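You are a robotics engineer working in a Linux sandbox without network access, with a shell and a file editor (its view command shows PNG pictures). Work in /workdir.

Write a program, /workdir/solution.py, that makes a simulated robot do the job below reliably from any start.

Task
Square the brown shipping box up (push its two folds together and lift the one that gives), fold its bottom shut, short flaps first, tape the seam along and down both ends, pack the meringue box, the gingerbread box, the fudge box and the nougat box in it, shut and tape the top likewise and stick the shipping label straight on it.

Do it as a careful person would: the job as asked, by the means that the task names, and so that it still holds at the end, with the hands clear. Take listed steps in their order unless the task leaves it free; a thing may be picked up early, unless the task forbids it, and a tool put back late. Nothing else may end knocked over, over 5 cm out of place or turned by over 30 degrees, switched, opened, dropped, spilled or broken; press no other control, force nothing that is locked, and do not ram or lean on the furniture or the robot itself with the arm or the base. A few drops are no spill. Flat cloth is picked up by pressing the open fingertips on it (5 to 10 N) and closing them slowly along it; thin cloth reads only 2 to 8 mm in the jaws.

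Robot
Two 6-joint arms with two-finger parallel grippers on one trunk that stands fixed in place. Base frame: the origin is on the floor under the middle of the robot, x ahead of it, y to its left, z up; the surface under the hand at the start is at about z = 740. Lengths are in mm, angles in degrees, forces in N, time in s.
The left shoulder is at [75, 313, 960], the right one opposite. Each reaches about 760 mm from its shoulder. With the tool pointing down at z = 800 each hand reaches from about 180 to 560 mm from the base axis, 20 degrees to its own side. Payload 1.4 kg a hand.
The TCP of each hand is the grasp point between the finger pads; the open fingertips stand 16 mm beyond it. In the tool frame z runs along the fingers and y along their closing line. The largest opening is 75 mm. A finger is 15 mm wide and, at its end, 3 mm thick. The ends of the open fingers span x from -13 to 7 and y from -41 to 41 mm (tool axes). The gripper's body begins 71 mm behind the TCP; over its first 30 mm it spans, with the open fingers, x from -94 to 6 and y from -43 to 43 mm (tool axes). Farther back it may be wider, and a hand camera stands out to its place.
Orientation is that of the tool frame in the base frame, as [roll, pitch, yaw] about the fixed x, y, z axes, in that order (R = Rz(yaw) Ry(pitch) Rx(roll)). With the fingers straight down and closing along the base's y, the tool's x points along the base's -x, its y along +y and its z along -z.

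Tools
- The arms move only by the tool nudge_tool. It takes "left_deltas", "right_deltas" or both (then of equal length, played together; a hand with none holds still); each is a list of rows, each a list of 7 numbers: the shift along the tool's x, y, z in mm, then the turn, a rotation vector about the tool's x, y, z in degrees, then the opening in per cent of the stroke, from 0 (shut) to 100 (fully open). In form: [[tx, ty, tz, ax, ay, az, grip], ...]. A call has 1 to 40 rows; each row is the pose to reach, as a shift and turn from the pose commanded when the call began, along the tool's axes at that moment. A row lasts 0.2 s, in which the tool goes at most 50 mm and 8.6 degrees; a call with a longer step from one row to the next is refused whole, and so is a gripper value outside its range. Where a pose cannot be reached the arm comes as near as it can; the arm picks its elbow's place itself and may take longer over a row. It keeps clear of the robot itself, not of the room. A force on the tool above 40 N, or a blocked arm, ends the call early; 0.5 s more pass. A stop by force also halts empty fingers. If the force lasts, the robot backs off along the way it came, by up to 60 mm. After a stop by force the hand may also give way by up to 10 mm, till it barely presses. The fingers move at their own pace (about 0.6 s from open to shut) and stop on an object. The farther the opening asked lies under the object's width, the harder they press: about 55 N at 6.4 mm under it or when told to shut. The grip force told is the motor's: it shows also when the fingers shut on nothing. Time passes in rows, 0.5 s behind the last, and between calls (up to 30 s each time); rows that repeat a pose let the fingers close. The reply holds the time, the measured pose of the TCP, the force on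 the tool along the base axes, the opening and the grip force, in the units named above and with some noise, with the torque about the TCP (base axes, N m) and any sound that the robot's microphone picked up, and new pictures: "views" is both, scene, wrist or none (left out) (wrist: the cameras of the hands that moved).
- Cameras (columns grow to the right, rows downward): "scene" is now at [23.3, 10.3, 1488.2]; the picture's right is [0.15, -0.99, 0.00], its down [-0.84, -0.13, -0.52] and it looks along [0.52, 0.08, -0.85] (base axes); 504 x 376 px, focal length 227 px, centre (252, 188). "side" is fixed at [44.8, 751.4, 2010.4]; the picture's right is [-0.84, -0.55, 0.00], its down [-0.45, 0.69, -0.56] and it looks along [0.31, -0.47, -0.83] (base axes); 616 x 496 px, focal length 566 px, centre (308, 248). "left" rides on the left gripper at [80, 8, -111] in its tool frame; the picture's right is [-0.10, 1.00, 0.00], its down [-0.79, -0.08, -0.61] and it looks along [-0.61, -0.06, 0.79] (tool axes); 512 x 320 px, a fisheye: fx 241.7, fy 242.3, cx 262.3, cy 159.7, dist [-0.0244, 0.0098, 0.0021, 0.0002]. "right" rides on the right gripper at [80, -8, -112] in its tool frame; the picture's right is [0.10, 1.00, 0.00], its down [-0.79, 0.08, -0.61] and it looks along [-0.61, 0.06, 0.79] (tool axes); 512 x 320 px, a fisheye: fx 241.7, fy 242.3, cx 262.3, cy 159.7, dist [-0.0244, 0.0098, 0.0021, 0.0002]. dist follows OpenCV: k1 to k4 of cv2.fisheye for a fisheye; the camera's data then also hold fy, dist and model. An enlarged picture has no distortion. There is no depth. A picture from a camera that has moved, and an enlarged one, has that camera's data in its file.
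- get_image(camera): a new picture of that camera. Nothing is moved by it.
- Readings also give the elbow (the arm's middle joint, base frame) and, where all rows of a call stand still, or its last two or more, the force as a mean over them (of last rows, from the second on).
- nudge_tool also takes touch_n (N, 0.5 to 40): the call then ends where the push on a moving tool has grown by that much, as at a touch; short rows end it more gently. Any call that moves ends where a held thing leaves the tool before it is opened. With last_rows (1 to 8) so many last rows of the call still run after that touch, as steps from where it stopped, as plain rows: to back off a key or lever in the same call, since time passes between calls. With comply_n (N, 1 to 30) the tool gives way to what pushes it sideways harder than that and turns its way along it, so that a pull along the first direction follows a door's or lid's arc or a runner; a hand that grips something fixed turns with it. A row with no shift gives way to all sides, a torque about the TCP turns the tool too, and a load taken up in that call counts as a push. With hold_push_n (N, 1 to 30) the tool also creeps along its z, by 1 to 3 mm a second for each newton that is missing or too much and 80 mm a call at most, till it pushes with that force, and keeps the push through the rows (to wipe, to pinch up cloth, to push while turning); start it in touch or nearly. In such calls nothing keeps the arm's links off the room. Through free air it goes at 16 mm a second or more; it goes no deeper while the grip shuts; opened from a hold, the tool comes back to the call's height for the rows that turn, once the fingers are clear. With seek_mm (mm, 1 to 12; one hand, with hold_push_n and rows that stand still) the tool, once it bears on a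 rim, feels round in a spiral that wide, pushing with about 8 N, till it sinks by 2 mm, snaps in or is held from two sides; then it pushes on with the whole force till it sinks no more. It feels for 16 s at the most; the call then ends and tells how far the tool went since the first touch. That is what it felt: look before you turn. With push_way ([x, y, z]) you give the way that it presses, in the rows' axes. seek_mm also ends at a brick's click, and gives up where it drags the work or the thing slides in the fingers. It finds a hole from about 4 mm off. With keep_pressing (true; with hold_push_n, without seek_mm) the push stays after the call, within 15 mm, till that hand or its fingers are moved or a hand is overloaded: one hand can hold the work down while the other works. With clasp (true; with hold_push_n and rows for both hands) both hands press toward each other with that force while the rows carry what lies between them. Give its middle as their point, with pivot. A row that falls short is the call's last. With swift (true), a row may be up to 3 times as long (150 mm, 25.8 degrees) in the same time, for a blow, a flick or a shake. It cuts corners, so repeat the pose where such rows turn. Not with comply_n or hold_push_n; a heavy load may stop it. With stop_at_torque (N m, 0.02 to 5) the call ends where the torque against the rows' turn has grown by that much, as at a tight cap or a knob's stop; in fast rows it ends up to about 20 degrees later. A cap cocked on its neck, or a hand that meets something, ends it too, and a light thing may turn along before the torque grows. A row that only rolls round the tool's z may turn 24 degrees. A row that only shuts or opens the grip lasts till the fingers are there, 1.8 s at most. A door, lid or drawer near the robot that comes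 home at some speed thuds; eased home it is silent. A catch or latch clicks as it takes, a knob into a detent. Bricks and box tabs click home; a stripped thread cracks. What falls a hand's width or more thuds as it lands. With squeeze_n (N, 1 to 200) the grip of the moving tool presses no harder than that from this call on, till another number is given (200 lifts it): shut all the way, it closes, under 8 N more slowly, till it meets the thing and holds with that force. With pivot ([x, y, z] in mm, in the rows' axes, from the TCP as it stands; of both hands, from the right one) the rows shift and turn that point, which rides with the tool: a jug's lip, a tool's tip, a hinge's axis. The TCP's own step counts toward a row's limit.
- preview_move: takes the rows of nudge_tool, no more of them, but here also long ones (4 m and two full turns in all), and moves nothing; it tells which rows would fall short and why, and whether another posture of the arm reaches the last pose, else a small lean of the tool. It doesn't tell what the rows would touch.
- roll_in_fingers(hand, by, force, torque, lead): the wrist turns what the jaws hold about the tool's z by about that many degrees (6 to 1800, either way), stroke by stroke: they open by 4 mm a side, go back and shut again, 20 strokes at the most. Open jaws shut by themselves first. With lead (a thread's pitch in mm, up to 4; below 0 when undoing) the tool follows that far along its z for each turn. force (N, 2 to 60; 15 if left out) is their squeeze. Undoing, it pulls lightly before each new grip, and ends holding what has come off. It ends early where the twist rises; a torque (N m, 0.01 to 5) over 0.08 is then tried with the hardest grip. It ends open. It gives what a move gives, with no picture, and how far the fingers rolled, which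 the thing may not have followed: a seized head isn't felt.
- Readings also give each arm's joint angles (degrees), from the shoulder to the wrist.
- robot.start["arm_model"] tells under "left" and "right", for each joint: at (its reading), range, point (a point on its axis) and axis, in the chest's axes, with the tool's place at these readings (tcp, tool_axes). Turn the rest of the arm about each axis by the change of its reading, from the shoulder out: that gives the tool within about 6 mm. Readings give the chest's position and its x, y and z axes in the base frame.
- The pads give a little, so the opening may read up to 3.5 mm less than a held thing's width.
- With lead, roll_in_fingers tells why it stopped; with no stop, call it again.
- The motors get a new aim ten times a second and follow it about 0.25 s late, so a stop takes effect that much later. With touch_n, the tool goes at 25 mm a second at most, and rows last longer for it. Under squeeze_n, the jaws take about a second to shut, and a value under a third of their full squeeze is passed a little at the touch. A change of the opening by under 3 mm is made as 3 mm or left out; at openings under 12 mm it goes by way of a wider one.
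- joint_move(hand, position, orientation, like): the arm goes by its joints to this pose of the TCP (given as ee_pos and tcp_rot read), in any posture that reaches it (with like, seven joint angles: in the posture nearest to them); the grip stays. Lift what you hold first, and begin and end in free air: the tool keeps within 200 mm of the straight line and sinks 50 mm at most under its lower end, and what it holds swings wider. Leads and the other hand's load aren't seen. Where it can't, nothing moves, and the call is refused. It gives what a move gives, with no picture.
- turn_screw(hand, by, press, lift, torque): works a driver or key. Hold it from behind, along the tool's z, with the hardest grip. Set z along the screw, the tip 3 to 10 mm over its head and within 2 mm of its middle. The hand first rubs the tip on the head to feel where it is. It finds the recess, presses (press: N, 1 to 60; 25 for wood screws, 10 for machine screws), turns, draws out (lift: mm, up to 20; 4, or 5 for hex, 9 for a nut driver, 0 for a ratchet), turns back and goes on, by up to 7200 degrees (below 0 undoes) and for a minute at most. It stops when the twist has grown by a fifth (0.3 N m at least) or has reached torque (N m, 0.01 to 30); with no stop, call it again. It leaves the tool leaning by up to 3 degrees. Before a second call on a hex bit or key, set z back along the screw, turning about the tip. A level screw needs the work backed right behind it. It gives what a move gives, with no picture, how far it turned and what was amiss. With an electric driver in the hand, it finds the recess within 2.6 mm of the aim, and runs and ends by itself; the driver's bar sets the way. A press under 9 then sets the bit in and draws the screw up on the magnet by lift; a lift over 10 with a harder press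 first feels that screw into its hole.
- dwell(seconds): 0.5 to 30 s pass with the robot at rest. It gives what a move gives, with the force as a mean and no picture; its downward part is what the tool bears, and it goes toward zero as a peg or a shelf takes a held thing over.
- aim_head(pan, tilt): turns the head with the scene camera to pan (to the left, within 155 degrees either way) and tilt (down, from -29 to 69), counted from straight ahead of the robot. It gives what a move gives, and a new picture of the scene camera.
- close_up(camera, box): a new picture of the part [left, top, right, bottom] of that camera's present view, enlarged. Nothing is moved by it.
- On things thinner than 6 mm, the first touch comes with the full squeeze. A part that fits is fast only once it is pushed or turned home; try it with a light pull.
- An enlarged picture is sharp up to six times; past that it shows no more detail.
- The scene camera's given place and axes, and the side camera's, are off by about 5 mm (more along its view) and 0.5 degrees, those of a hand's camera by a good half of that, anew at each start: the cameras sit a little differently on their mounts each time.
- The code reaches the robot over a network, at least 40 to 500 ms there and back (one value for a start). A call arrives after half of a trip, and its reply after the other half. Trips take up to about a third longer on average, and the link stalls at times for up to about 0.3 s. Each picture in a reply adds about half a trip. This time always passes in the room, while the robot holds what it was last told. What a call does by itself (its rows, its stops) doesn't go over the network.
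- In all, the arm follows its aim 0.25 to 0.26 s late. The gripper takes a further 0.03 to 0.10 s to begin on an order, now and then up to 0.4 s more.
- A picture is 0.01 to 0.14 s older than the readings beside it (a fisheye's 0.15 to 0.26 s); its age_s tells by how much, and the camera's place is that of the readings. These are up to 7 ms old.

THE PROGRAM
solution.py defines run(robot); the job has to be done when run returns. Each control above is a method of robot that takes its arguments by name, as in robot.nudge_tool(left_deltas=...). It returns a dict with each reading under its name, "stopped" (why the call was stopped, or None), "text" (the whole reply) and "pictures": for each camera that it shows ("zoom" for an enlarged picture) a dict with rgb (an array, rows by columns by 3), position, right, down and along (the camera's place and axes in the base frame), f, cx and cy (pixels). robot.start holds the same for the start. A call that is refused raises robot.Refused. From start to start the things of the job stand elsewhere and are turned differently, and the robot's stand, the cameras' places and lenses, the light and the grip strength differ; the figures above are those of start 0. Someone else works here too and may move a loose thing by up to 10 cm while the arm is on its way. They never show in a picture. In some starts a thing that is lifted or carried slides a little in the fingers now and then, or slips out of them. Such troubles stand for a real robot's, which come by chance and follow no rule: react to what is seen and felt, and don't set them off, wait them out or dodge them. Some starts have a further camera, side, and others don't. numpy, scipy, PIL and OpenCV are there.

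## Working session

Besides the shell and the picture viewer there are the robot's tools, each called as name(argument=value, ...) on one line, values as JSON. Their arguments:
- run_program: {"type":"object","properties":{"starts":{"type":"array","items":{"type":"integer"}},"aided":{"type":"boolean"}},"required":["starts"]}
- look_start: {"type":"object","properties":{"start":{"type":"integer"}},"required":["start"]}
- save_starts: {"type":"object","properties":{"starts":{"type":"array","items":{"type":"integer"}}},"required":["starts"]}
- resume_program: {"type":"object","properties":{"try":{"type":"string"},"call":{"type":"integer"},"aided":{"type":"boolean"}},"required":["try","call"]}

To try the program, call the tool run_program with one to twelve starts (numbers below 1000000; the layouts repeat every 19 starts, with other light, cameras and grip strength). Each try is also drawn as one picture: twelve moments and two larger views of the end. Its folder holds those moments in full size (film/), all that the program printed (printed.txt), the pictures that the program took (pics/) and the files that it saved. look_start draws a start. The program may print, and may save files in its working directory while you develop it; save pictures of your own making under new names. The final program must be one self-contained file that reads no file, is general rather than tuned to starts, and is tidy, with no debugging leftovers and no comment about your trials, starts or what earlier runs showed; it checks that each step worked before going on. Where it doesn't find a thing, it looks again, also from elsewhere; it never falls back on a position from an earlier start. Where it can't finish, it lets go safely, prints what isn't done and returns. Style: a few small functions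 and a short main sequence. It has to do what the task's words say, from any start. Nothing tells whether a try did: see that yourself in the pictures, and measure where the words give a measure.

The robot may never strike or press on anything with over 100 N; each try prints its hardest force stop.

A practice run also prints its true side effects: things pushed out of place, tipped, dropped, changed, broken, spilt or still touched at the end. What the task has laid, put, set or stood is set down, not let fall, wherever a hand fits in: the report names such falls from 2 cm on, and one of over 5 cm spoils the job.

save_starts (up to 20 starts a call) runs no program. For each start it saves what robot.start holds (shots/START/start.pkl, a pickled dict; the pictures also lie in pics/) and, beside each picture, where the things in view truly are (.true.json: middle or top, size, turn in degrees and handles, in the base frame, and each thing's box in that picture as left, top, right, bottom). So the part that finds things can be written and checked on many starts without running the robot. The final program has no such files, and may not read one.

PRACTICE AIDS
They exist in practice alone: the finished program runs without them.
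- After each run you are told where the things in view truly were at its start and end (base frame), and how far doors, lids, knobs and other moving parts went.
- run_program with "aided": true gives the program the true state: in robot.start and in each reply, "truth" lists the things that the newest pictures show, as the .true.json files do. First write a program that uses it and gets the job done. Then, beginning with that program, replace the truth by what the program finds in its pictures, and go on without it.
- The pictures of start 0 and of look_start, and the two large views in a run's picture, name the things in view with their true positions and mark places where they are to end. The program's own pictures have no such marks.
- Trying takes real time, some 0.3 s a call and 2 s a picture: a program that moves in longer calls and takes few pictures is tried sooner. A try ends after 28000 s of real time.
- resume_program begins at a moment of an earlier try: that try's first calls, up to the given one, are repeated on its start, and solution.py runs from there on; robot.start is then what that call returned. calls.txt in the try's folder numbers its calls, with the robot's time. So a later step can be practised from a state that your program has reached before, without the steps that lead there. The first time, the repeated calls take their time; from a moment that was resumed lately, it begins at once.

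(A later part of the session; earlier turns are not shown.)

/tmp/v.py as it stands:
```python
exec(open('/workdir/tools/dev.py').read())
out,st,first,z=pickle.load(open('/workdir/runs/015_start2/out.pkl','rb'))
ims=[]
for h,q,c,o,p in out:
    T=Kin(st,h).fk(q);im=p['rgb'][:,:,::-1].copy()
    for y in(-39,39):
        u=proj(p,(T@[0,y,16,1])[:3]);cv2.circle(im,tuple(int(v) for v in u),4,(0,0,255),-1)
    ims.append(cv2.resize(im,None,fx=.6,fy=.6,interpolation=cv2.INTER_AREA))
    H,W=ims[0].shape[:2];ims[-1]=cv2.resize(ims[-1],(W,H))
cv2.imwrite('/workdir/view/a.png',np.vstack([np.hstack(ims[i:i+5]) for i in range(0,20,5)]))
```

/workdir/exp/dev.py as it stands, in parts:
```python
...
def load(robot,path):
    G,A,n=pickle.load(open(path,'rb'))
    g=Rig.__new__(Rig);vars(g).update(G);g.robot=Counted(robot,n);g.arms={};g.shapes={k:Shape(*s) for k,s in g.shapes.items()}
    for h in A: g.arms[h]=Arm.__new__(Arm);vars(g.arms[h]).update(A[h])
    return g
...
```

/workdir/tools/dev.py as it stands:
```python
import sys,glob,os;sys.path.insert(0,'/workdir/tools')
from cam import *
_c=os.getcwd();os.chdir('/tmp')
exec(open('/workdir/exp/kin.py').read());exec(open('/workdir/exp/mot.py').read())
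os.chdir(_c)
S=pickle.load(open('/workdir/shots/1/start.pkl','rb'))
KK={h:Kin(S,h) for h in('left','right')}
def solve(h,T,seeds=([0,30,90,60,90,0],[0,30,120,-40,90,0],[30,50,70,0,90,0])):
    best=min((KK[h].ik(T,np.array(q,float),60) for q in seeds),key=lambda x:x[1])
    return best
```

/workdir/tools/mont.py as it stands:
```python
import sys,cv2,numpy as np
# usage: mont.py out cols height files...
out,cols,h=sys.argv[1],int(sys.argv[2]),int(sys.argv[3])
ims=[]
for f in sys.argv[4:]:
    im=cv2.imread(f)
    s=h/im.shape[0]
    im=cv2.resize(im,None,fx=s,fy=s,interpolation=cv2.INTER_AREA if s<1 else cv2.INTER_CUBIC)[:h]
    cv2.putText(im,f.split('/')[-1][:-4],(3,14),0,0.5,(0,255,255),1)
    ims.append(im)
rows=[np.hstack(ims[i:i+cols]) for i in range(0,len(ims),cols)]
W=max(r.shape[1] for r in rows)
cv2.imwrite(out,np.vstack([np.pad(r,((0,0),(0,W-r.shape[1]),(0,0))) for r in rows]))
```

```bash
cd /workdir && for s in 8 17 7; do echo "#### $s"; awk '/^== 5/{p=1} /^== 6/{exit} p' runs/098_start$s/log.txt | cut -c1-200 | head -30; done; for s in 6 17; do echo "#### $s"; awk '/^== 9/{p=1} p' runs/098_start$s/log.txt | cut -c1-200 | head -14; done;  for s in 14 4 2 9 10; do echo "#### $s"; awk '/^== 9/{p=1} /^== 10/{exit} p' runs/098_start$s/log.txt | grep -E "^flaps|^#" | cut -c1-200; done
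```

```text
#### 8
== 5 fold_short call 140 t=270 18:41
search (0, 0, 0, 0) [417.8 -49.7 871. ] 9.9 0.43 0.78 (0, 0, 0, 0):1.43 (0, 81, 0, 81):1.34
flaps (-3, 0, 9, 3) [410.4 -50.6 871. ] 14.6 0.47
easiest 6 -35 5.3
confirm shipping box [-0.1 -1.2] 0.47 [-0.1 -1.2] 0.47
#165 held! | bw=92 lbf=137 lw=88 rbf=134 rw=88 | in [414.0, -50.0, 916.0] -76.0 | tips [389.5  18.  874.2] [ 426.4 -119.4  877. ] | F [ 4 -5  3] [-1  2  6]
search (0, 81, 0, 81) [413.3 -49.2 871. ] 12.5 0.48 0.87 (0, 81, 0, 81):1.48 (0, 0, 0, 0):1.28
flaps (-3, 81, 0, -3) [411.6 -48.6 871. ] 15.5 0.5
MISS fold_short the short flaps don't stay in
#171 miss! | rbf=81 rw=88 | in [414.0, -49.0, 916.0] -76.0 | tips [262.7 482.4 996. ] [ 263.4 -477.4 1000.4] | F [5 2 2] [ 7 -4  4]
search (0, 81, 0, 81) [413.  -49.2 871. ] 12.3 0.48 0.87 (0, 81, 0, 81):1.48 (0, 0, 0, 0):1.27
flaps (0, 81, 0, -3) [410.  -49.6 871. ] 15.5 0.51
easiest 6 -35 5.3
confirm shipping box [0.5 0.3] 0.5 [0.1 0.2] 0.5
#195 held! | bw=92 lbf=131 lw=88 rbf=133 rw=88 | in [415.0, -49.0, 916.0] -76.0 | tips [391.8  14.9 879.6] [ 430.8 -116.7  878.4] | F [ 3 -6  1] [-1  2  6]
search (0, 81, 0, 81) [413.4 -49.4 871. ] 12.5 0.48 0.86 (0, 81, 0, 81):1.48 (0, 0, 0, 0):1.28
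flaps (0, 81, 3, -3) [410.5 -48.9 871. ] 15.6 0.49
MISS fold_short the short flaps don't stay in
#201 miss! | rbf=81 rw=88 | in [414.0, -49.0, 916.0] -76.0 | tips [264.  482.3 996.5] [ 260.4 -480.3  999.6] | F [6 3 3] [ 6 -4  4]
search (0, 81, 0, 81) [413.  -49.6 871. ] 12.5 0.49 0.87 (0, 81, 0, 81):1.49 (0, 0, 0, 0):1.28
flaps (0, 81, 0, -3) [409.6 -49.6 871. ] 15.7 0.52
easiest 6 -35 5.3
confirm shipping box [0.8 0.2] 0.51 [0.8 0. ] 0.51
#226 held! | bw=92 lbf=131 lw=88 rbf=132 rw=88 | in [414.0, -49.0, 916.0] -76.0 | tips [391.1  15.  879.6] [ 428.9 -115.9  877.5] | F [ 3 -4  3] [-2  2  4]
search (0, 81, 0, 81) [413.4 -49.7 871. ] 12.5 0.49 0.87 (0, 81, 0, 81):1.49 (0, 0, 0, 0):1.29
flaps (0, 81, 0, -3) [410.  -49.8 871. ] 15.5 0.51
MISS fold_short the short flaps don't stay in
GAVE UP
== None withdraw call 231 t=469 18:46
#232 miss! | rbf=81 rw=88 | in [415.0, -50.0, 916.0] -76.0 | tips [264.9 482.7 996.4] [ 261.2 -480.7  997.4] | F [6 4 4] [ 6 -3  4]
#### 17
== 5 fold_short call 145 t=314 18:42
search (0, 0, 0, 0) [415.5 -19.1 871. ] 10.8 0.38 0.75 (0, 0, 0, 0):1.38 (0, 81, 0, 81):1.34
flaps (-3, 0, 6, 3) [414.5 -22.8 871. ] 15.0 0.47
easiest 2 -15 1.8
confirm shipping box [-0.1  1.2] 0.47 [-0.   0.8] 0.47
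#170 held! | bw=92 lbf=102 lw=88 rbf=132 rw=88 | in [414.0, -15.0, 916.0] -76.0 | tips [403.1  27.4 902.5] [429.6 -85.2 878.4] | F [ 1 -7 17] [-2  3  6]
search (0, 81, 0, 81) [414.1 -21.5 871. ] 11.6 0.43 0.83 (0, 81, 0, 81):1.43 (0, 0, 0, 0):1.20
flaps (0, 78, 3, 66) [413.8 -20.8 871. ] 12.4 0.46
MISS fold_short the short flaps don't stay in
#176 miss! | lbf=59 lw=88 rbf=80 rw=88 | in [414.0, -17.0, 916.0] -76.0 | tips [265.7 465.5 994. ] [ 259.8 -482.7  996. ] | F [-1 -1  1] [ 6 -4  3]
search (0, 81, 0, 81) [414.6 -21.4 871. ] 11.8 0.41 0.84 (0, 81, 0, 81):1.41 (0, 0, 0, 0):1.22
flaps (0, 78, 3, 66) [413.3 -20.7 871. ] 12.6 0.46
easiest 2 -15 1.8
confirm shipping box [0.4 0. ] 0.5 [ 0.5 -0.1] 0.5
#194 held! | bw=92 lbf=135 lw=88 rbf=133 rw=88 | in [414.0, -20.0, 916.0] -76.0 | tips [397.9  44.1 877.8] [429.3 -86.5 873.1] | F [ 1 -3  4] [-1  4  7]
search (0, 81, 0, 81) [413.7 -22.9 871. ] 9.9 0.43 0.84 (0, 81, 0, 81):1.43 (0, 0, 0, 0):1.23
flaps (0, 81, 3, 93) [414.2 -22.6 871. ] 10.1 0.43
#### 7
== 5 fold_short call 146 t=311 18:43
search (0, 0, 0, 0) [414.2  23.7 871. ] 13.7 0.41 0.89 (0, 0, 0, 0):1.41 (0, 81, 0, 81):1.32
flaps (0, 0, 3, 0) [414.5  22.9 871. ] 16.9 0.44
easiest 7 35 6.2
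confirm shipping box [ 0.1 -0.6] 0.46 [ 0.1 -0.6] 0.46
#171 held! | bw=92 lbf=104 lw=88 rbf=132 rw=88 | in [418.0, 21.0, 916.0] -74.0 | tips [403.8  71.8 902.2] [433.7 -41.4 878.1] | F [ 2 -7 20] [2 3 5]
search (0, 81, 0, 81) [418.1  25.2 871. ] 13.4 0.44 0.93 (0, 81, 0, 81):1.44 (0, 0, 0, 0):1.24
flaps (0, 78, 0, 63) [418.1  25.3 871. ] 13.4 0.49
MISS fold_short the short flaps don't stay in
#177 miss! | lw=88 | in [417.0, 21.0, 916.0] -75.0 | tips [260.1 484.9 999.8] [ 255.9 -495.9 1003.8] | F [-3 -3 -3] [ 5 -5  4]
search (0, 81, 0, 81) [417.9  25.  871. ] 13.5 0.44 0.93 (0, 81, 0, 81):1.44 (0, 0, 0, 0):1.23
flaps (0, 78, 0, 63) [417.2  25.  871. ] 13.7 0.49
easiest 7 35 6.2
confirm shipping box [0.1 0.8] 0.51 [0.2 0.8] 0.51
#197 held! | bw=92 lbf=135 lw=88 rbf=131 rw=88 | in [417.0, 21.0, 916.0] -75.0 | tips [402.3  92.  879.2] [434.1 -39.6 878.5] | F [ 1 -3  6] [-1  2  4]
search (0, 81, 0, 81) [417.4  24.7 871. ] 13.5 0.48 0.93 (0, 81, 0, 81):1.48 (0, 0, 0, 0):1.24
flaps (0, 78, 3, 87) [417.3  25.2 871. ] 13.4 0.49
#### 6
== 9 turn_over call 623 t=1082 19:07
search (90, 90, 90, 90) [441.2 -22.  871. ] 67.3 0.44 0.86 (90, 90, 90, 90):1.44
flaps (90, 90, 90, 90) [441.3 -21.9 871. ] 67.5 0.44
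easiest 4 -25 3.6
easiest 0 45 0.0
confirm shipping box [ 0.5 -0.4] 0.46 [ 0.4 -0.2] 0.46
#637 lift! | bbf=90 bw=91 fbf=90 lbf=90 lw=89 rbf=90 | in [459.0, -37.0, 949.0] -25.0 | tips [435.8  65.  872.9] [373.5 -84.2 891.3] | F [ 9  3 -4] [-2 -7 -6]
#641 turned! | bbf=90 bw=91 fbf=90 lw=89 rw=89 | in [345.0, -17.0, 748.0] 154.0 | tips [396.1  56.6 924.3] [345.9 -69.3 939.1] | F [-6  3 -1] [-6  0 -2]
search (0, 0, 0, 0) [ 364.5 -142.   792.5] 51.5 0.46 0.5 (0, 0, 0, 0):1.46
search (0, 0, 0, 0) [ 366.1 -143.   792.5] 51.8 0.55 0.42 (0, 0, 0, 0):1.55
search (0, 0, 0, 0) [ 364.1 -142.1  792.5] 51.9 0.49 0.48 (0, 0, 0, 0):1.49
MISS turn_over the box can't be made out
#653 miss! | fbf=90 lbf=90 lw=89 | in [368.0, -156.0, 748.0] 141.0 | tips [262.5 481.5 998. ] [ 264.7 -464.7  999.5] | F [5 2 3] [-4  6 -5]
search (90, 90, 90, 90) [ 366.6 -144.7  871. ] 51.8 0.42 0.49 (90, 90, 90, 90):1.42
#### 17
== 9 turn_over call 562 t=1195 19:07
search (90, 90, 90, 90) [440.6 -21.4 871. ] 67.3 0.4 0.82 (90, 90, 90, 90):1.40
flaps (90, 90, 90, 90) [440.6 -21.4 871. ] 67.4 0.4
easiest 2 -15 1.8
easiest 0 45 0.0
confirm shipping box [-0.   0.1] 0.41 [-0.1  0.1] 0.41
#577 lift! | bbf=90 bw=91 fbf=90 lbf=90 lw=89 rbf=90 | in [455.0, -23.0, 947.0] -24.0 | tips [431.1  70.4 873.3] [371.9 -83.2 886.2] | F [ 8  1 -3] [-2 -8 -6]
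#581 turned! | bbf=90 bw=91 fbf=90 lbf=90 lw=89 rbf=90 | in [392.0, 3.0, 828.0] 156.0 | tips [399.1  80.6 917.4] [339.5 -73.4 919.2] | F [-7  6 -2] [-10  -5  -3]
search (0, 0, 0, 0) [408.7 -10.8 792.5] 67.9 0.44 0.34 (0, 0, 0, 0):1.44
search (0, 0, 0, 0) [407.5 -10.8 792.5] 67.9 0.47 0.28 (0, 0, 0, 0):1.47
search (0, 0, 0, 0) [408.4 -10.9 792.5] 68.0 0.44 0.34 (0, 0, 0, 0):1.44
MISS turn_over the box can't be made out
#593 miss! |  | in [412.0, -9.0, 748.0] 158.0 | tips [266.2 462.5 993.5] [ 261.2 -485.5  998.2] | F [3 3 2] [-5  5 -5]
search (90, 90, 90, 90) [408.3 -13.  871. ] 68.7 0.4 0.35 (90, 90, 90, 90):1.40
#### 14
flaps (90, 90, 90, 90) [441.   -3.8 871. ] 67.3 0.44
#486 lift! | bbf=90 bw=91 fbf=90 lbf=90 lw=89 | in [454.0, -11.0, 946.0] -23.0 | tips [429.9  85.6 872.5] [370.3 -67.4 884.1] | F [ 8  5 -4] [-2 -8 -7]
#490 turned! | bbf=90 bw=91 fbf=90 lbf=90 lw=89 rbf=90 | in [406.0, -4.0, 825.0] 157.0 | tips [399.7  89.1 921.2] [336.  -63.  916.2] | F [-9  6 -2] [-10  -4  -3]
flaps (0, 0, 3, 3) [405.4  -0.2 792.5] 67.9 0.44
#### 4
flaps (90, 90, 90, 90) [442.3  -3.9 871. ] 66.8 0.43
#500 lift! | bbf=90 bw=91 fbf=90 lbf=90 lw=89 rbf=90 | in [459.0, -11.0, 946.0] -23.0 | tips [430.8  83.9 877.8] [372.1 -68.6 885.1] | F [10  5 -4] [-2 -7 -6]
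#504 turned! | bbf=90 bw=91 fbf=90 lbf=90 lw=89 rbf=90 | in [401.0, 10.0, 842.0] 154.0 | tips [399.2  90.2 924. ] [337.7 -63.1 919.4] | F [-8  6 -2] [-9 -4 -4]
flaps (0, 0, 0, 0) [412.7  -1.6 792.5] 67.1 0.5
#### 2
flaps (90, 90, 90, 90) [441.6  -5.6 871. ] 66.8 0.46
#564 lift! | bbf=90 bw=91 fbf=90 lbf=90 lw=89 rbf=90 rw=89 | in [457.0, -9.0, 948.0] -25.0 | tips [434.5  83.6 872.2] [371.  -67.  888.2] | F [10  4 -3] [-3 -7 -7]
#568 turned! | bbf=90 bw=91 fbf=90 rbf=90 rw=89 | in [393.0, -6.0, 748.0] 160.0 | tips [394.1  75.8 926.1] [343.7 -46.2 941.6] | F [-10   2  -2] [-7  0 -2]
flaps (3, 0, 3, 0) [371.1 -74.6 792.5] 86.7 0.51
#### 9
flaps (90, 90, 90, 90) [444.9  -4.4 871. ] 65.6 0.46
#625 lift! | bbf=90 bw=91 fbf=90 lbf=90 lw=89 rbf=90 | in [458.0, -9.0, 947.0] -25.0 | tips [437.4  84.4 877.5] [376.5 -67.  889.4] | F [10  4 -3] [-1 -6 -7]
#629 turned! | bbf=90 bw=91 fbf=90 lbf=90 lw=89 rbf=90 | in [390.0, 15.0, 837.0] 155.0 | tips [401.6  90.4 922.7] [342.5 -63.7 919.7] | F [-9  5 -1] [-9 -5 -3]
flaps (0, 0, 0, 0) [421.5  -4.4 792.5] 67.3 0.47
#### 10
flaps (90, 90, 90, 90) [440.8   8.8 871. ] 65.3 0.48
#536 lift! | bbf=90 bw=91 fbf=90 lbf=90 lw=89 rbf=90 | in [459.0, -1.0, 948.0] -26.0 | tips [433.9  94.5 871.5] [371.  -56.3 889.2] | F [10  6 -3] [-2 -7 -6]
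#540 turned! | bbf=90 bw=91 fbf=90 lbf=90 lw=89 | in [402.0, 3.0, 810.0] 156.0 | tips [400.2  90.2 918.4] [338.  -60.8 922.5] | F [-9  5 -2] [-9 -5 -3]
flaps (0, 0, 3, 0) [409.1   0.2 792.5] 67.1 0.49
```

```bash
cd /workdir && python3 tools/mont.py view/a.png 4 380 runs/098_start7/s/0313.png runs/098_start7/s/0171.png runs/098_start17/s/0170.png runs/098_start6/s/0637.png runs/098_start6/s/0641.png runs/098_start2/s/0564.png runs/098_start2/s/0568.png runs/098_start14/s/0490.png; for s in 13 17 6; do echo "### $s"; grep -B7 "^STOP" runs/098_start$s/log.txt | cut -c1-220; done; ls runs/098_start7 runs/098_start7/pics | head -30
```

```text
### 13
[-116.6  -24.    97.     9.     0. ] [-102.5    1.8  -26.6] trim [0.  2.3 5.3] 0 0 L [ 98.   18.3 -22. ] [ 6. -0. 21.] [ -7.   3. -10.]
[-116.6  -13.    97.     9.     0. ] [-102.3    0.7  -14.3] trim [0.  2.1 5.5] 0 0 L [ 98.1  18.6 -22. ] [ 6.  0. 21.] [ -7.   2. -12.]
   gun [ 595.6  -93.3 1129. ] [529.8 -62.5 909.2] box [438.3 -16.8 871. ] [{'centre': [605.0, -103.0, 1039.0], 'yaw': 159.0, 'tilt': 89, 'handles': [[602.0, -101.0, 1134.0]]}]
#407 wall1! | bbf=40 bw=88 fbf=42 ftf=8 lbf=124 lw=92 rbf=89 | in [448.0, 9.0, 916.0] -36.0 | tips [342.    9.7 901.5] [ 592.1  -82.  1083.6] | F [-5  2 21] [  5  -4 -12]
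MISS tape the tape doesn't take
   gun [ 595.6  -93.3 1129. ] [529.8 -62.5 909.2] box [438.3 -16.8 871. ] [{'centre': [605.0, -103.0, 1039.0], 'yaw': 159.0, 'tilt': 89, 'handles': [[602.0, -101.0, 1134.0]]}]
#408 miss! | bbf=40 bw=88 fbf=42 ftf=8 lbf=124 lw=92 rbf=89 | in [448.0, 9.0, 916.0] -36.0 | tips [342.    9.7 901.5] [ 592.1  -82.  1083.6] | F [-5  2 21] [  5  -4 -12]
STOP None ["left hand out of reach, approached as far as the arm can: row 1 (row 1: the arm can't take that pose from this posture; short by 0.0 mm and 3.0 degrees)"] [(array([45.3, 18.1, 97.4, 41. , 92.1, 14.5]), array(
### 17
[-129.8  -24.    97.     9.     0. ] [-118.1    1.6  -24.4] trim [0.  3.  5.2] 0 0 L [82.7  3.5 -4.3] [ 6. -1. 21.] [ -6.  -1. -10.]
[-129.8  -13.    97.     9.     0. ] [-117.7    1.2  -14. ] trim [0.  2.8 5.1] 0 0 L [82.7  3.5 -4.3] [ 5. -2. 22.] [ -7.  -1. -10.]
   gun [ 614.9 -102.3 1129. ] [546.7 -74.4 909.5] box [439.6 -25.6 871. ] [{'centre': [620.0, -106.0, 1034.0], 'yaw': 159.0, 'tilt': 89, 'handles': [[618.0, -104.0, 1129.0]]}]
#363 wall1! | bbf=90 bw=91 fbf=90 lbf=90 lw=89 rbf=90 | in [443.0, -12.0, 916.0] -24.0 | tips [362.6   4.7 919.2] [ 611.4  -91.7 1087.5] | F [-4  3 22] [  7  -2 -10]
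MISS tape the tape doesn't take
   gun [ 614.9 -102.3 1129. ] [546.7 -74.4 909.5] box [439.6 -25.6 871. ] [{'centre': [620.0, -106.0, 1034.0], 'yaw': 159.0, 'tilt': 89, 'handles': [[618.0, -104.0, 1129.0]]}]
#364 miss! | bbf=90 bw=91 fbf=90 lbf=90 lw=89 rbf=90 | in [443.0, -12.0, 916.0] -24.0 | tips [362.6   4.7 919.2] [ 611.4  -91.7 1087.5] | F [-4  3 22] [  7  -2 -10]
STOP None ["left hand out of reach, approached as far as the arm can: row 1 (row 1: the arm can't take that pose from this posture; short by 0.0 mm and 3.0 degrees)"] [(array([ 47.9,  15.7,  96.7,  38.5, 100.9,  22.1]), 
### 6
[130.8 -66.   47.   -9.    0. ] [119.8   3.8 -67.1] trim [-0.  -3.2 -2.7] 18 0 L [ 16.2 -64.3  -3.4] [ 1.  0. 18.] [3. 1. 3.]
   gun [ 204.    69.2 1044.2] [327.8  14.6 856.4] box [440.2 -27.  871. ] [{'centre': [268.0, 35.0, 994.0], 'yaw': -24.0, 'tilt': 89, 'handles': [[197.0, 66.0, 1049.0]]}]
#430 down! | bbf=90 bw=91 fbf=90 lbf=90 lw=89 rbf=90 rw=89 | in [442.0, -34.0, 916.0] -23.0 | tips [449.4  38.7 920.1] [ 233.8   66.5 1015. ] | F [-1  0 18] [-3  1  3]
  #431 heard: snap
[130.8 -66.   53.   -6.    0. ] [122.5  -0.5 -63.8] trim [-0.  -4.4 -3.5] 18 1 L [ 16.3 -64.1  -3.2] [ 2.  0. 18.] [  6.   1. -10.]
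[130.8 -66.   59.   -6.    0. ] [125.6  -8.1 -57.1] trim [ 0.  -1.4 -3.8] 18 1 L [ 16.3 -64.1  -3.2] [ 2.  0. 19.] [ 6. -1. -9.]
route right 17 (0, 28) 14.036989791692434 16.15221844383754
STOP None ["right hand out of reach, approached as far as the arm can: row 16 (row 16: the arm can't take that pose from this posture; short by 13.0 mm and 1.0 degrees)"] [(array([-42.,   0.,  95.,  75.,  90.,   0.]), ar
runs/098_start7:
calls.txt
ck
film
film.png
log.txt
pics
printed.txt
s
solution.py

runs/098_start7/pics:
000_left.json
000_left.png
000_right.json
000_right.png
000_scene.json
000_scene.png
000_side.json
000_side.png
004_scene.json
004_scene.png
005_zoom.json
005_zoom.png
006_zoom.json
006_zoom.png
007_zoom.json
007_zoom.png
008_zoom.json
008_zoom.png
```

View /workdir/view/a.png

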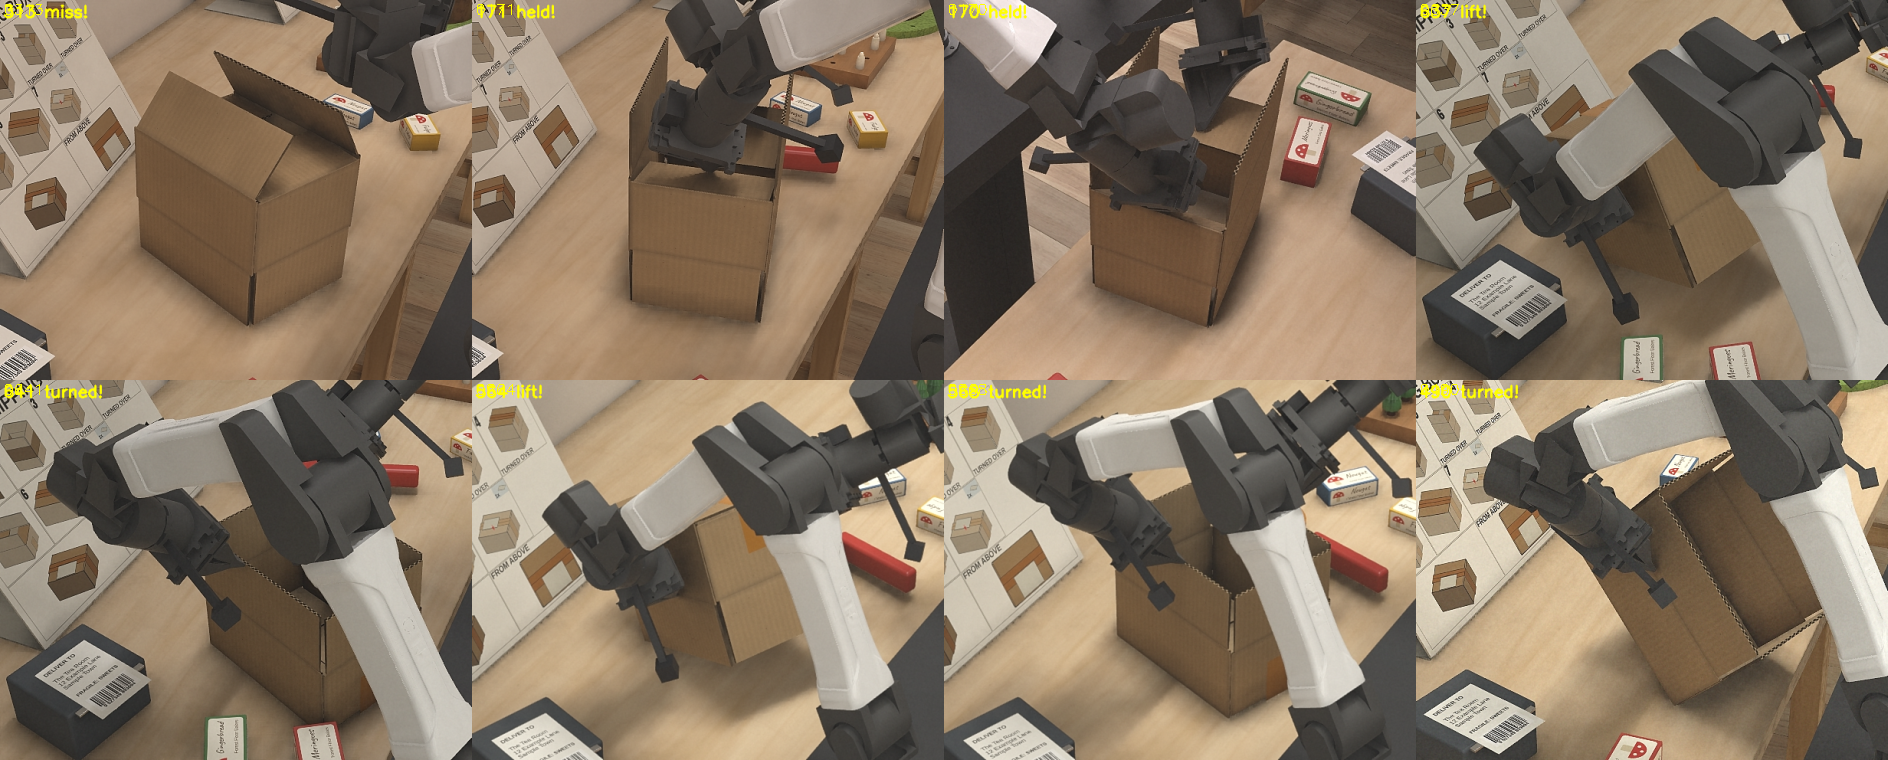

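```bash
cd /workdir && sed -n '362,372p' runs/098_start17/calls.txt | cut -c1-260; echo; sed -n '432,442p' runs/098_start6/calls.txt | cut -c1-260; echo; for s in 9 10; do echo "#### $s"; awk '/^== 10/{p=1} p' runs/098_start$s/log.txt | grep -v UNREACH | cut -c1-200 | tail -n 48; done; grep "^==" runs/098_start14/log.txt
```

```text
362 809.3 s nudge_tool
363 809.7 s close_up
364 810.3 s close_up
365 812.1 s nudge_tool
366 813.8 s nudge_tool
367 816.2 s nudge_tool
368 817.3 s joint_move
369 817.7 s close_up
370 819.6 s nudge_tool
371 821.3 s nudge_tool
372 823.2 s nudge_tool

432 767.5 s nudge_tool
433 768.9 s nudge_tool
434 770.3 s nudge_tool
435 771.6 s nudge_tool
436 775.8 s nudge_tool
437 777.8 s nudge_tool
438 781.6 s nudge_tool
439 785.8 s nudge_tool
440 786.7 s joint_move
441 786.8 s close_up
442 787.6 s nudge_tool

#### 9
search (0, 0, 0, 0) [416.1 -11.7 792.5] 14.3 0.51 0.62 (0, 0, 0, 0):1.51
flaps (0, 0, 0, 0) [416.3 -11.8 792.5] 14.3 0.53
easiest 0 -5 0.0
found fudge box [ 318.6 -413.6  740. ] 149.1 0.56 0.85
easiest 1 [57, 0, 180] 0.1
confirm fudge box [ 8.6 -1.8] 0.9 [ 8.8 -1.7] 0.91
STOP stopped in row 2 (right hand): the force on the tool passed its limit at 43 N (the readings are from after the stop) (hand on the robot's body); the commanded pose is now the measured one [] [(ar
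MISS pack stopped in row 2 (right hand): the force on the tool passed its limit at 43 N (the readings are from after the stop) (hand on the robot's body); the commanded pose is now the measured one
#758 miss! | lw=89 | in [418.0, -10.0, 748.0] 104.0 | tips [262.5 477.2 996.1] [ 301.8 -404.8  782.4] | F [0 0 1] [ 0 -1  1]
search (0, 0, 0, 0) [416.4 -11.7 792.5] 14.4 0.53 0.63 (0, 0, 0, 0):1.53
flaps (0, 0, 0, 0) [416.3 -11.8 792.5] 14.4 0.53
easiest 0 -5 0.0
found fudge box [ 318.7 -413.6  740. ] 149.1 0.57 0.85
easiest 11 [63, 0, 180] 1.1
confirm fudge box [ 8.6 -1.9] 0.93 [ 8.5 -2.1] 0.93
easiest 0 0 0.0
confirm shipping box [ 0.6 -0.2] 0.54 [ 0.6 -0.1] 0.54
#798 down! -0.2 | bbf=90 bw=91 fbf=90 lbf=90 rbf=90 rw=89 | in [417.0, -9.0, 748.0] 103.0 | tips [262.2 477.5 996.5] [370.5  41.7 759.8] | F [ 0 -1  0] [2 0 4]
== 13 pack call 801 t=1457 19:12
search (0, 0, 0, 0) [414.   -9.6 792.5] 14.2 0.51 0.64 (0, 0, 0, 0):1.51
flaps (0, 0, 0, 0) [414.1  -9.9 792.5] 14.1 0.51
easiest 0 -5 0.0
found nougat box [713.8 391.6 740. ] -153.7 0.64 0.78
easiest 67 [39, 20, 180] 308.2
route right 8 (0, 30) 101.76672008684196 -5.163112114174851
confirm nougat box [-13.1  11.3] 0.31 [-50.7   5.7] 0.41
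MISS pack the nougat box isn't where it was
#808 miss! | bbf=90 bw=91 fbf=90 rbf=90 rw=89 | in [415.0, -8.0, 748.0] 103.0 | tips [262.2 477.5 996.5] [550.3 224.5 823.5] | F [0 0 1] [-3 -2  2]
search (0, 0, 0, 0) [411.5 -16.  792.5] 14.2 0.5 0.61 (0, 0, 0, 0):1.50
flaps (0, 0, 3, 0) [411.9 -16.3 792.5] 14.5 0.51
easiest 0 -5 0.0
found nougat box [714.2 391.2 740. ] -153.4 0.64 0.78
easiest 67 [39, 20, 180] 308.2
route right 8 (0, 30) 101.76672008684196 -5.158017686739868
confirm nougat box [-10.9  11.8] 0.32 [-51.8   5.7] 0.42
MISS pack the nougat box isn't where it was
#819 miss! | bbf=90 bw=91 fbf=90 rbf=90 rw=89 | in [412.0, -15.0, 748.0] 104.0 | tips [262.2 477.5 996.5] [549.5 224.7 822.3] | F [-1  0 -1] [-5 -4  2]
search (0, 0, 0, 0) [410.6 -18.4 792.5] 14.0 0.53 0.61 (0, 0, 0, 0):1.53
flaps (0, 0, 3, 0) [411.3 -18.5 792.5] 14.0 0.51
easiest 0 -5 0.0
found nougat box [714.2 391.2 740. ] -153.4 0.64 0.78
easiest 67 [39, 20, 180] 308.2
route right 8 (0, 30) 101.76672008684196 -5.1560409416618995
confirm nougat box [-13.8  11.3] 0.32 [-49.4   6.2] 0.41
MISS pack the nougat box isn't where it was
GAVE UP
== None withdraw call 829 t=1529 19:14
#830 miss! | bbf=90 bw=91 fbf=90 rbf=90 rw=89 | in [412.0, -17.0, 748.0] 103.0 | tips [262.2 477.5 996.5] [551.6 223.8 824.6] | F [0 0 0] [-8 -5  2]
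#### 10
== 10 pack call 549 t=983 19:04
search (0, 0, 0, 0) [408.8   0.1 792.5] 67.1 0.49 0.83 (0, 0, 0, 0):1.49
flaps (0, 0, 3, 0) [408.9   0.3 792.5] 67.1 0.5
easiest 0 -5 0.0
#562 moved! | bw=91 fbf=90 lw=89 rbf=90 rw=89 | in [413.0, -5.0, 748.0] 105.0 | tips [323.3  -4.1 894.2] [ 254.4 -482.9 1003.9] | F [ 3 -4  4] [-2  3 -3]
search (0, 0, 0, 0) [410.1  -5.3 792.5] 15.5 0.54 0.85 (0, 0, 0, 0):1.54
flaps (0, 0, 0, 0) [410.1  -5.1 792.5] 15.4 0.55
easiest 0 -5 0.0
found meringue box [215.  354.2 740. ] -93.5 0.79 0.89
easiest 7 [57, 20, 180] 7.4
confirm meringue box [ 1.3 -5.7] 0.84 [ 1.3 -5.7] 0.84
MISS pack the fingers missed the meringue box
#585 miss! | rw=89 | in [413.0, -6.0, 748.0] 105.0 | tips [205.4 369.4 763. ] [ 254.4 -484.  1004.8] | F [ 3  0 -1] [-1  2 -3]
search (0, 0, 0, 0) [410.1  -5.5 792.5] 15.5 0.55 0.86 (0, 0, 0, 0):1.55
flaps (0, 0, 0, 0) [410.1  -5.4 792.5] 15.5 0.55
easiest 0 -5 0.0
found meringue box [211.9 355.1 740. ] -93.4 0.81 0.95
easiest 17 [63, 20, 180] 9.8
confirm meringue box [ 1.7 -5.4] 0.83 [ 1.7 -5.4] 0.83
easiest 0 0 0.0
confirm shipping box [ 0.4 -0.4] 0.56 [ 0.5 -0.5] 0.56
#630 down! 3.2 | bbf=90 bw=91 fbf=90 lbf=90 lw=89 rbf=90 | in [418.0, -7.0, 748.0] 104.0 | tips [453.8 -57.6 774.2] [ 254.5 -484.6 1005.2] | F [-4  2  6] [-1  1 -1]
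== 11 pack call 633 t=1119 19:07
search (0, 0, 0, 0) [418.3  -8.  792.5] 15.2 0.54 0.8 (0, 0, 0, 0):1.54
flaps (0, 0, 0, 0) [418.3  -8.  792.5] 15.3 0.53
easiest 0 -5 0.0
found gingerbread box [299.9 459.1 740. ] -173.1 0.77 0.82
easiest 11 [63, 0, 180] 1.1
confirm gingerbread box [4.9 0.2] 0.77 [4.9 0.4] 0.77
easiest 0 0 0.0
confirm shipping box [-0.   0.6] 0.52 [0.1 0.3] 0.52
#674 down! 21.0 | bbf=90 bw=91 fbf=90 ftf=-2 lbf=90 lw=89 rbf=90 | in [438.0, -24.0, 748.0] 105.0 | tips [419.6 -90.5 784. ] [ 254.1 -484.4 1004.8] | F [-5  3 28] [ 0  0 -1]
MISS pack the gingerbread box didn't get down to the box's floor
#675 miss! | bbf=90 bw=91 fbf=90 ftf=-2 lbf=90 lw=89 rbf=90 | in [438.0, -24.0, 748.0] 105.0 | tips [419.6 -90.5 784. ] [ 254.1 -484.4 1004.8] | F [-5  3 28] [ 0  0 -1]
search (0, 0, 0, 0) [239.7 245.3 792.5] -9.4 0.08 0.63 (0, 0, 0, 0):1.08
search (0, 0, 0, 0) [295.5 254.6 792.5] -37.0 0.54 0.75 (0, 0, 0, 0):1.54
search (0, 0, 0, 0) [293.4 253.9 792.5] -37.3 0.5 0.83 (0, 0, 0, 0):1.50
flaps (0, 0, -3, 0) [293.1 254.3 792.5] -37.5 0.51
easiest 0 -5 0.0
MISS pack the fingers missed the flap
#693 miss! | fbf=90 ftf=14 lbf=90 lw=89 rbf=90 rw=89 | in [332.0, 227.0, 748.0] 41.0 | tips [221.3 333.3 897.8] [ 253.5 -485.  1004.8] | F [6 2 1] [0 1 0]
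search (0, 0, 0, 0) [329.7 225.9 792.5] -48.7 0.4 0.8 (0, 0, 0, 0):1.40
flaps (15, -3, 0, 0) [330.4 226.6 792.5] -48.9 0.51
easiest 0 -5 0.0
MISS pack the fingers missed the flap
GAVE UP
== None withdraw call 709 t=1237 19:12
#710 miss! | bbf=90 bw=91 fbf=90 ftf=8 rbf=90 rw=89 | in [303.0, 259.0, 748.0] 54.0 | tips [296.6 303.9 896.1] [ 253.6 -485.1 1004.4] | F [ 0  0 -5] [0 1 0]
== 0 look_round call 0 t=0 18:34
== 1 calibrate call 15 t=7 18:35
== 2 calibrate call 15 t=7 18:35
== 3 square_up call 15 t=7 18:35
== 4 stand_up call 109 t=213 18:39
== 5 fold_short call 134 t=266 18:41
== 6 fold_long call 164 t=333 18:43
== 7 tape call 232 t=493 18:47
== 8 put_gun call 413 t=788 18:57
== 9 turn_over call 471 t=894 19:00
== 10 pack call 499 t=952 19:02
== 11 pack call 560 t=1059 19:05
== 12 pack call 606 t=1127 19:07
== 13 pack call 637 t=1181 19:08
== 14 fold_short call 683 t=1255 19:11
== 15 fold_long call 712 t=1318 19:13
== 16 tape call 776 t=1472 19:17
== 17 put_gun call 957 t=1769 19:29
```

```bash
cd /workdir && grep -n "found nougat" runs/098_start9/log.txt | head -3; ls runs/098_start9/pics/*.png | tail -12; ls runs/098_start7/pics/*.png | awk -F/ '{print $4}' | tail -32 | tr '\n' ' '; grep -n "nougat" shots/9/pics/000_scene.true.json | head; python3 - <<'E'
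import json
for t in json.load(open('shots/9/pics/000_scene.true.json')) if isinstance(json.load(open('shots/9/pics/000_scene.true.json')),list) else json.load(open('shots/9/pics/000_scene.true.json'))['things']:
    if 'brown' not in t['name']: print(t['name'],t.get('centre') or t.get('top'),t.get('yaw'))
E
```

```text
9:found nougat box [722.2 419.  740. ] 118.6 0.64 0.96
247:found nougat box [713.8 391.6 740. ] -153.7 0.64 0.78
259:found nougat box [714.2 391.2 740. ] -153.4 0.64 0.78
runs/098_start9/pics/862_zoom.png
runs/098_start9/pics/863_zoom.png
runs/098_start9/pics/868_zoom.png
runs/098_start9/pics/869_zoom.png
runs/098_start9/pics/874_zoom.png
runs/098_start9/pics/875_zoom.png
runs/098_start9/pics/879_zoom.png
runs/098_start9/pics/880_zoom.png
runs/098_start9/pics/885_zoom.png
runs/098_start9/pics/886_zoom.png
runs/098_start9/pics/890_zoom.png
runs/098_start9/pics/891_zoom.png
210_zoom.png 211_zoom.png 212_zoom.png 218_zoom.png 234_zoom.png 239_zoom.png 240_zoom.png 245_zoom.png 274_zoom.png 297_zoom.png 307_zoom.png 313_zoom.png 314_zoom.png 315_zoom.png 320_zoom.png 336_zoom.png 344_zoom.png 358_zoom.png 367_zoom.png 370_zoom.png 375_zoom.png 388_zoom.png 397_zoom.png 400_zoom.png 404_zoom.png 419_zoom.png 430_zoom.png 431_zoom.png 437_zoom.png 438_zoom.png 444_zoom.png 452_zoom.png 1:{"time_s": 0.0, "things": [{"name": "meringue box", "centre": [348.0, 360.0, 761.0], "size": [100.0, 50.0, 42.0], "yaw": 153.0, "tilt": 0, "foot_top_z": [740.0, 782.0], "box": [143, 198, 175, 230]}, {"name": "brown shipping box inside", "top": [445.0, 144.0, 823.0], "size": [208.0, 148.0], "yaw": -124.0}, {"name": "gingerbread box", "centre": [450.0, 482.0, 757.0], "size": [105.0, 48.0, 34.0], "yaw": -101.0, "tilt": 0, "foot_top_z": [740.0, 774.0], "box": [119, 180, 150, 199]},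 {"name": "fudge box", "centre": [316.0, -409.0, 755.0], "size": [75.0, 45.0, 30.0], "yaw": -31.0, "tilt": 0, "foot_top_z": [740.0, 770.0], "box": [359, 215, 381, 240]}, {"name": "nougat box", "centre": [451.0, -369.0, 754.0], "size": [80.0, 40.0, 28.0], "yaw": 155.0, "tilt": 0, "foot_top_z": [740.0, 768.0], "box": [342, 183, 360, 206]}, {"name": "shipping label", "centre": [647.0, 377.0, 815.0], "size": [76.0, 114.0, 0.0], "yaw": -62.0, "tilt": 0, "foot_top_z": [814.0, 816.0], "box": [158, 131, 181, 150]}, {"name": "brown shipping box left bottom flap", "centre": [426.0, 193.0, 748.0], "handles": [[385.0, 190.0, 749.0]], "moves": "turns", "axis": [-0.55, -0.83, 0.03], "pivot": [459.0, 170.0, 748.0], "now": 0.0, "shut_open": [90.0, 0.0], "box": [186, 181, 229, 215]}, {"name": "brown shipping box front bottom flap", "centre": [406.0, 170.0, 742.0], "handles": [[399.0, 218.0, 742.0]], "moves": "turns", "axis": [0.56, 0.83, 0.0], "pivot": [439.0, 148.0, 742.0], "now": 0.0, "shut_open": [90.0, 0.0], "box": [186, 196, 229, 226]}, {"name": "short toadstool stem", "centre": [398.0, -570.0, 777.0], "size": [16.0, 16.0, 42.0], "yaw": -90.0, "tilt": 0, "foot_top_z": [756.0, 798.0]}, {"name": "brown shipping box left wall", "centre": [498.0, 145.0, 748.0], "moves": "turns", "axis": [-0.83, 0.56, 0.0], "pivot": [454.0, 78.0, 749.0], "now": 2.0, "shut_open": [90.0, 0.0], "box": [200, 166, 244, 200]}, {"name": "chocolate fir", "centre": [498.0, -570.0, 795.0], "size": [29.0, 29.0, 78.0], "yaw": -90.0, "tilt": 0, "foot_top_z": [756.0, 834.0]}, {"name": "tall toadstool stem", "centre": [448.0, -620.0, 788.0], "size": [18.0, 18.0, 65.0], "yaw": -90.0, "tilt": 0, "foot_top_z": [756.0, 821.0]}, {"name": "brown shipping box back bottom flap", "centre": [317.0, 37.0, 751.0], "handles": [[270.0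, 25.0, 751.0]], "moves": "turns", "axis": [-0.56, -0.83, 0.0], "pivot": [351.0, 15.0, 751.0], "now": 0.0, "shut_open": [90.0, 0.0], "box": [217, 202, 277, 251]}, {"name": "short toadstool stem", "centre": [398.0, -670.0, 777.0], "size": [16.0, 16.0, 42.0], "yaw": -90.0, "tilt": 0, "foot_top_z": [756.0, 798.0], "box": [435, 203, 444, 209]}, {"name": "chocolate fir", "centre": [498.0, -620.0, 795.0], "size": [29.0, 29.0, 78.0], "yaw": -90.0, "tilt": 0, "foot_top_z": [756.0, 834.0]}, {"name": "cake pillar", "centre": [548.0, -570.0, 801.0], "size": [16.0, 16.0, 115.0], "yaw": -90.0, "tilt": 0, "foot_top_z": [744.0, 859.0]}]}
meringue box [348.0, 360.0, 761.0] 153.0
gingerbread box [450.0, 482.0, 757.0] -101.0
fudge box [316.0, -409.0, 755.0] -31.0
nougat box [451.0, -369.0, 754.0] 155.0
shipping label [647.0, 377.0, 815.0] -62.0
short toadstool stem [398.0, -570.0, 777.0] -90.0
chocolate fir [498.0, -570.0, 795.0] -90.0
tall toadstool stem [448.0, -620.0, 788.0] -90.0
short toadstool stem [398.0, -670.0, 777.0] -90.0
chocolate fir [498.0, -620.0, 795.0] -90.0
cake pillar [548.0, -570.0, 801.0] -90.0
```

```bash
cd /workdir && P=runs/098_start7/pics; python3 tools/mont.py view/a.png 4 380 $P/274_zoom.png $P/297_zoom.png $P/307_zoom.png $P/313_zoom.png $P/320_zoom.png $P/336_zoom.png $P/344_zoom.png runs/098_start10/s/0674.png; sed -n '290,335p' runs/098_start7/calls.txt | tr '\n' ';'; grep -n "cal " runs/09*_start7/log.txt | head; cat tools/v.py | head -40
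```

```text
290 656.9 s nudge_tool;291 658.3 s dwell;292 658.6 s close_up;293 660.4 s nudge_tool;294 661.6 s nudge_tool;295 662.9 s nudge_tool;296 664.1 s nudge_tool;297 665.3 s nudge_tool;298 666.7 s dwell;299 667.0 s close_up;300 669.2 s nudge_tool;301 678.2 s nudge_tool;302 680.4 s nudge_tool;303 681.7 s nudge_tool;304 682.9 s nudge_tool;305 684.1 s nudge_tool;306 685.3 s nudge_tool;307 687.6 s nudge_tool;308 688.8 s nudge_tool;309 690.0 s nudge_tool;310 691.2 s nudge_tool;311 692.5 s nudge_tool;312 694.5 s nudge_tool;313 694.8 s close_up;314 696.6 s nudge_tool;315 698.5 s nudge_tool;316 700.3 s nudge_tool;317 702.7 s nudge_tool;318 711.6 s nudge_tool;319 715.8 s nudge_tool;320 720.7 s nudge_tool;321 721.0 s close_up;322 729.2 s nudge_tool;323 730.6 s dwell;324 730.9 s close_up;325 732.7 s nudge_tool;326 733.9 s nudge_tool;327 735.3 s dwell;328 735.7 s close_up;329 737.9 s nudge_tool;330 745.5 s nudge_tool;331 746.8 s nudge_tool;332 748.0 s nudge_tool;333 749.2 s nudge_tool;334 750.4 s nudge_tool;335 759.3 s nudge_tool;import glob,pickle,sys,time,json,os
for f in sorted(glob.glob('/workdir/src/[a-y]_*.py')): exec(compile(open(f).read(),f,'exec'))
np.set_printoptions(precision=1,suppress=True,linewidth=200)
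def loadpic(f):
    p=json.load(open(f[:-4]+'.json'));p={k:(np.array(v) if isinstance(v,list) else v) for k,v in p.items()};p['rgb']=cv2.imread(f)[:,:,::-1].copy();return p
def draw(p,lines,T=np.eye(4),blocks=(),im=None,k=1,col=(0,255,0)):
    if im is None: im=cv2.resize(p['rgb'][:,:,::-1],None,fx=k,fy=k,interpolation=cv2.INTER_CUBIC)
    P,_=dotted(lines,4);P=at(T,P);P=P[~hidden(p,P,[(T@B,h) for B,h in blocks])]
    for u in (project(p,P)+.5)*k-.5:
        if 0<=u[0]<im.shape[1]-1 and 0<=u[1]<im.shape[0]-1: im[int(u[1]+.5),int(u[0]+.5)]=col
    return im
def sheet(ims,cols,f='/workdir/view/a.png'):
    H=max(i.shape[0] for i in ims);W=max(i.shape[1] for i in ims);ims=[np.pad(i,((0,H-i.shape[0]),(0,W-i.shape[1]),(0,0))) for i in ims]
    ims+=[ims[0]*0]*(-len(ims)%cols);cv2.imwrite(f,np.vstack([np.hstack(ims[i:i+cols]) for i in range(0,len(ims),cols)]))
def things(r): return {t['name'].replace('brown shipping box','').strip():t for t in r.get('truth',[])}
```

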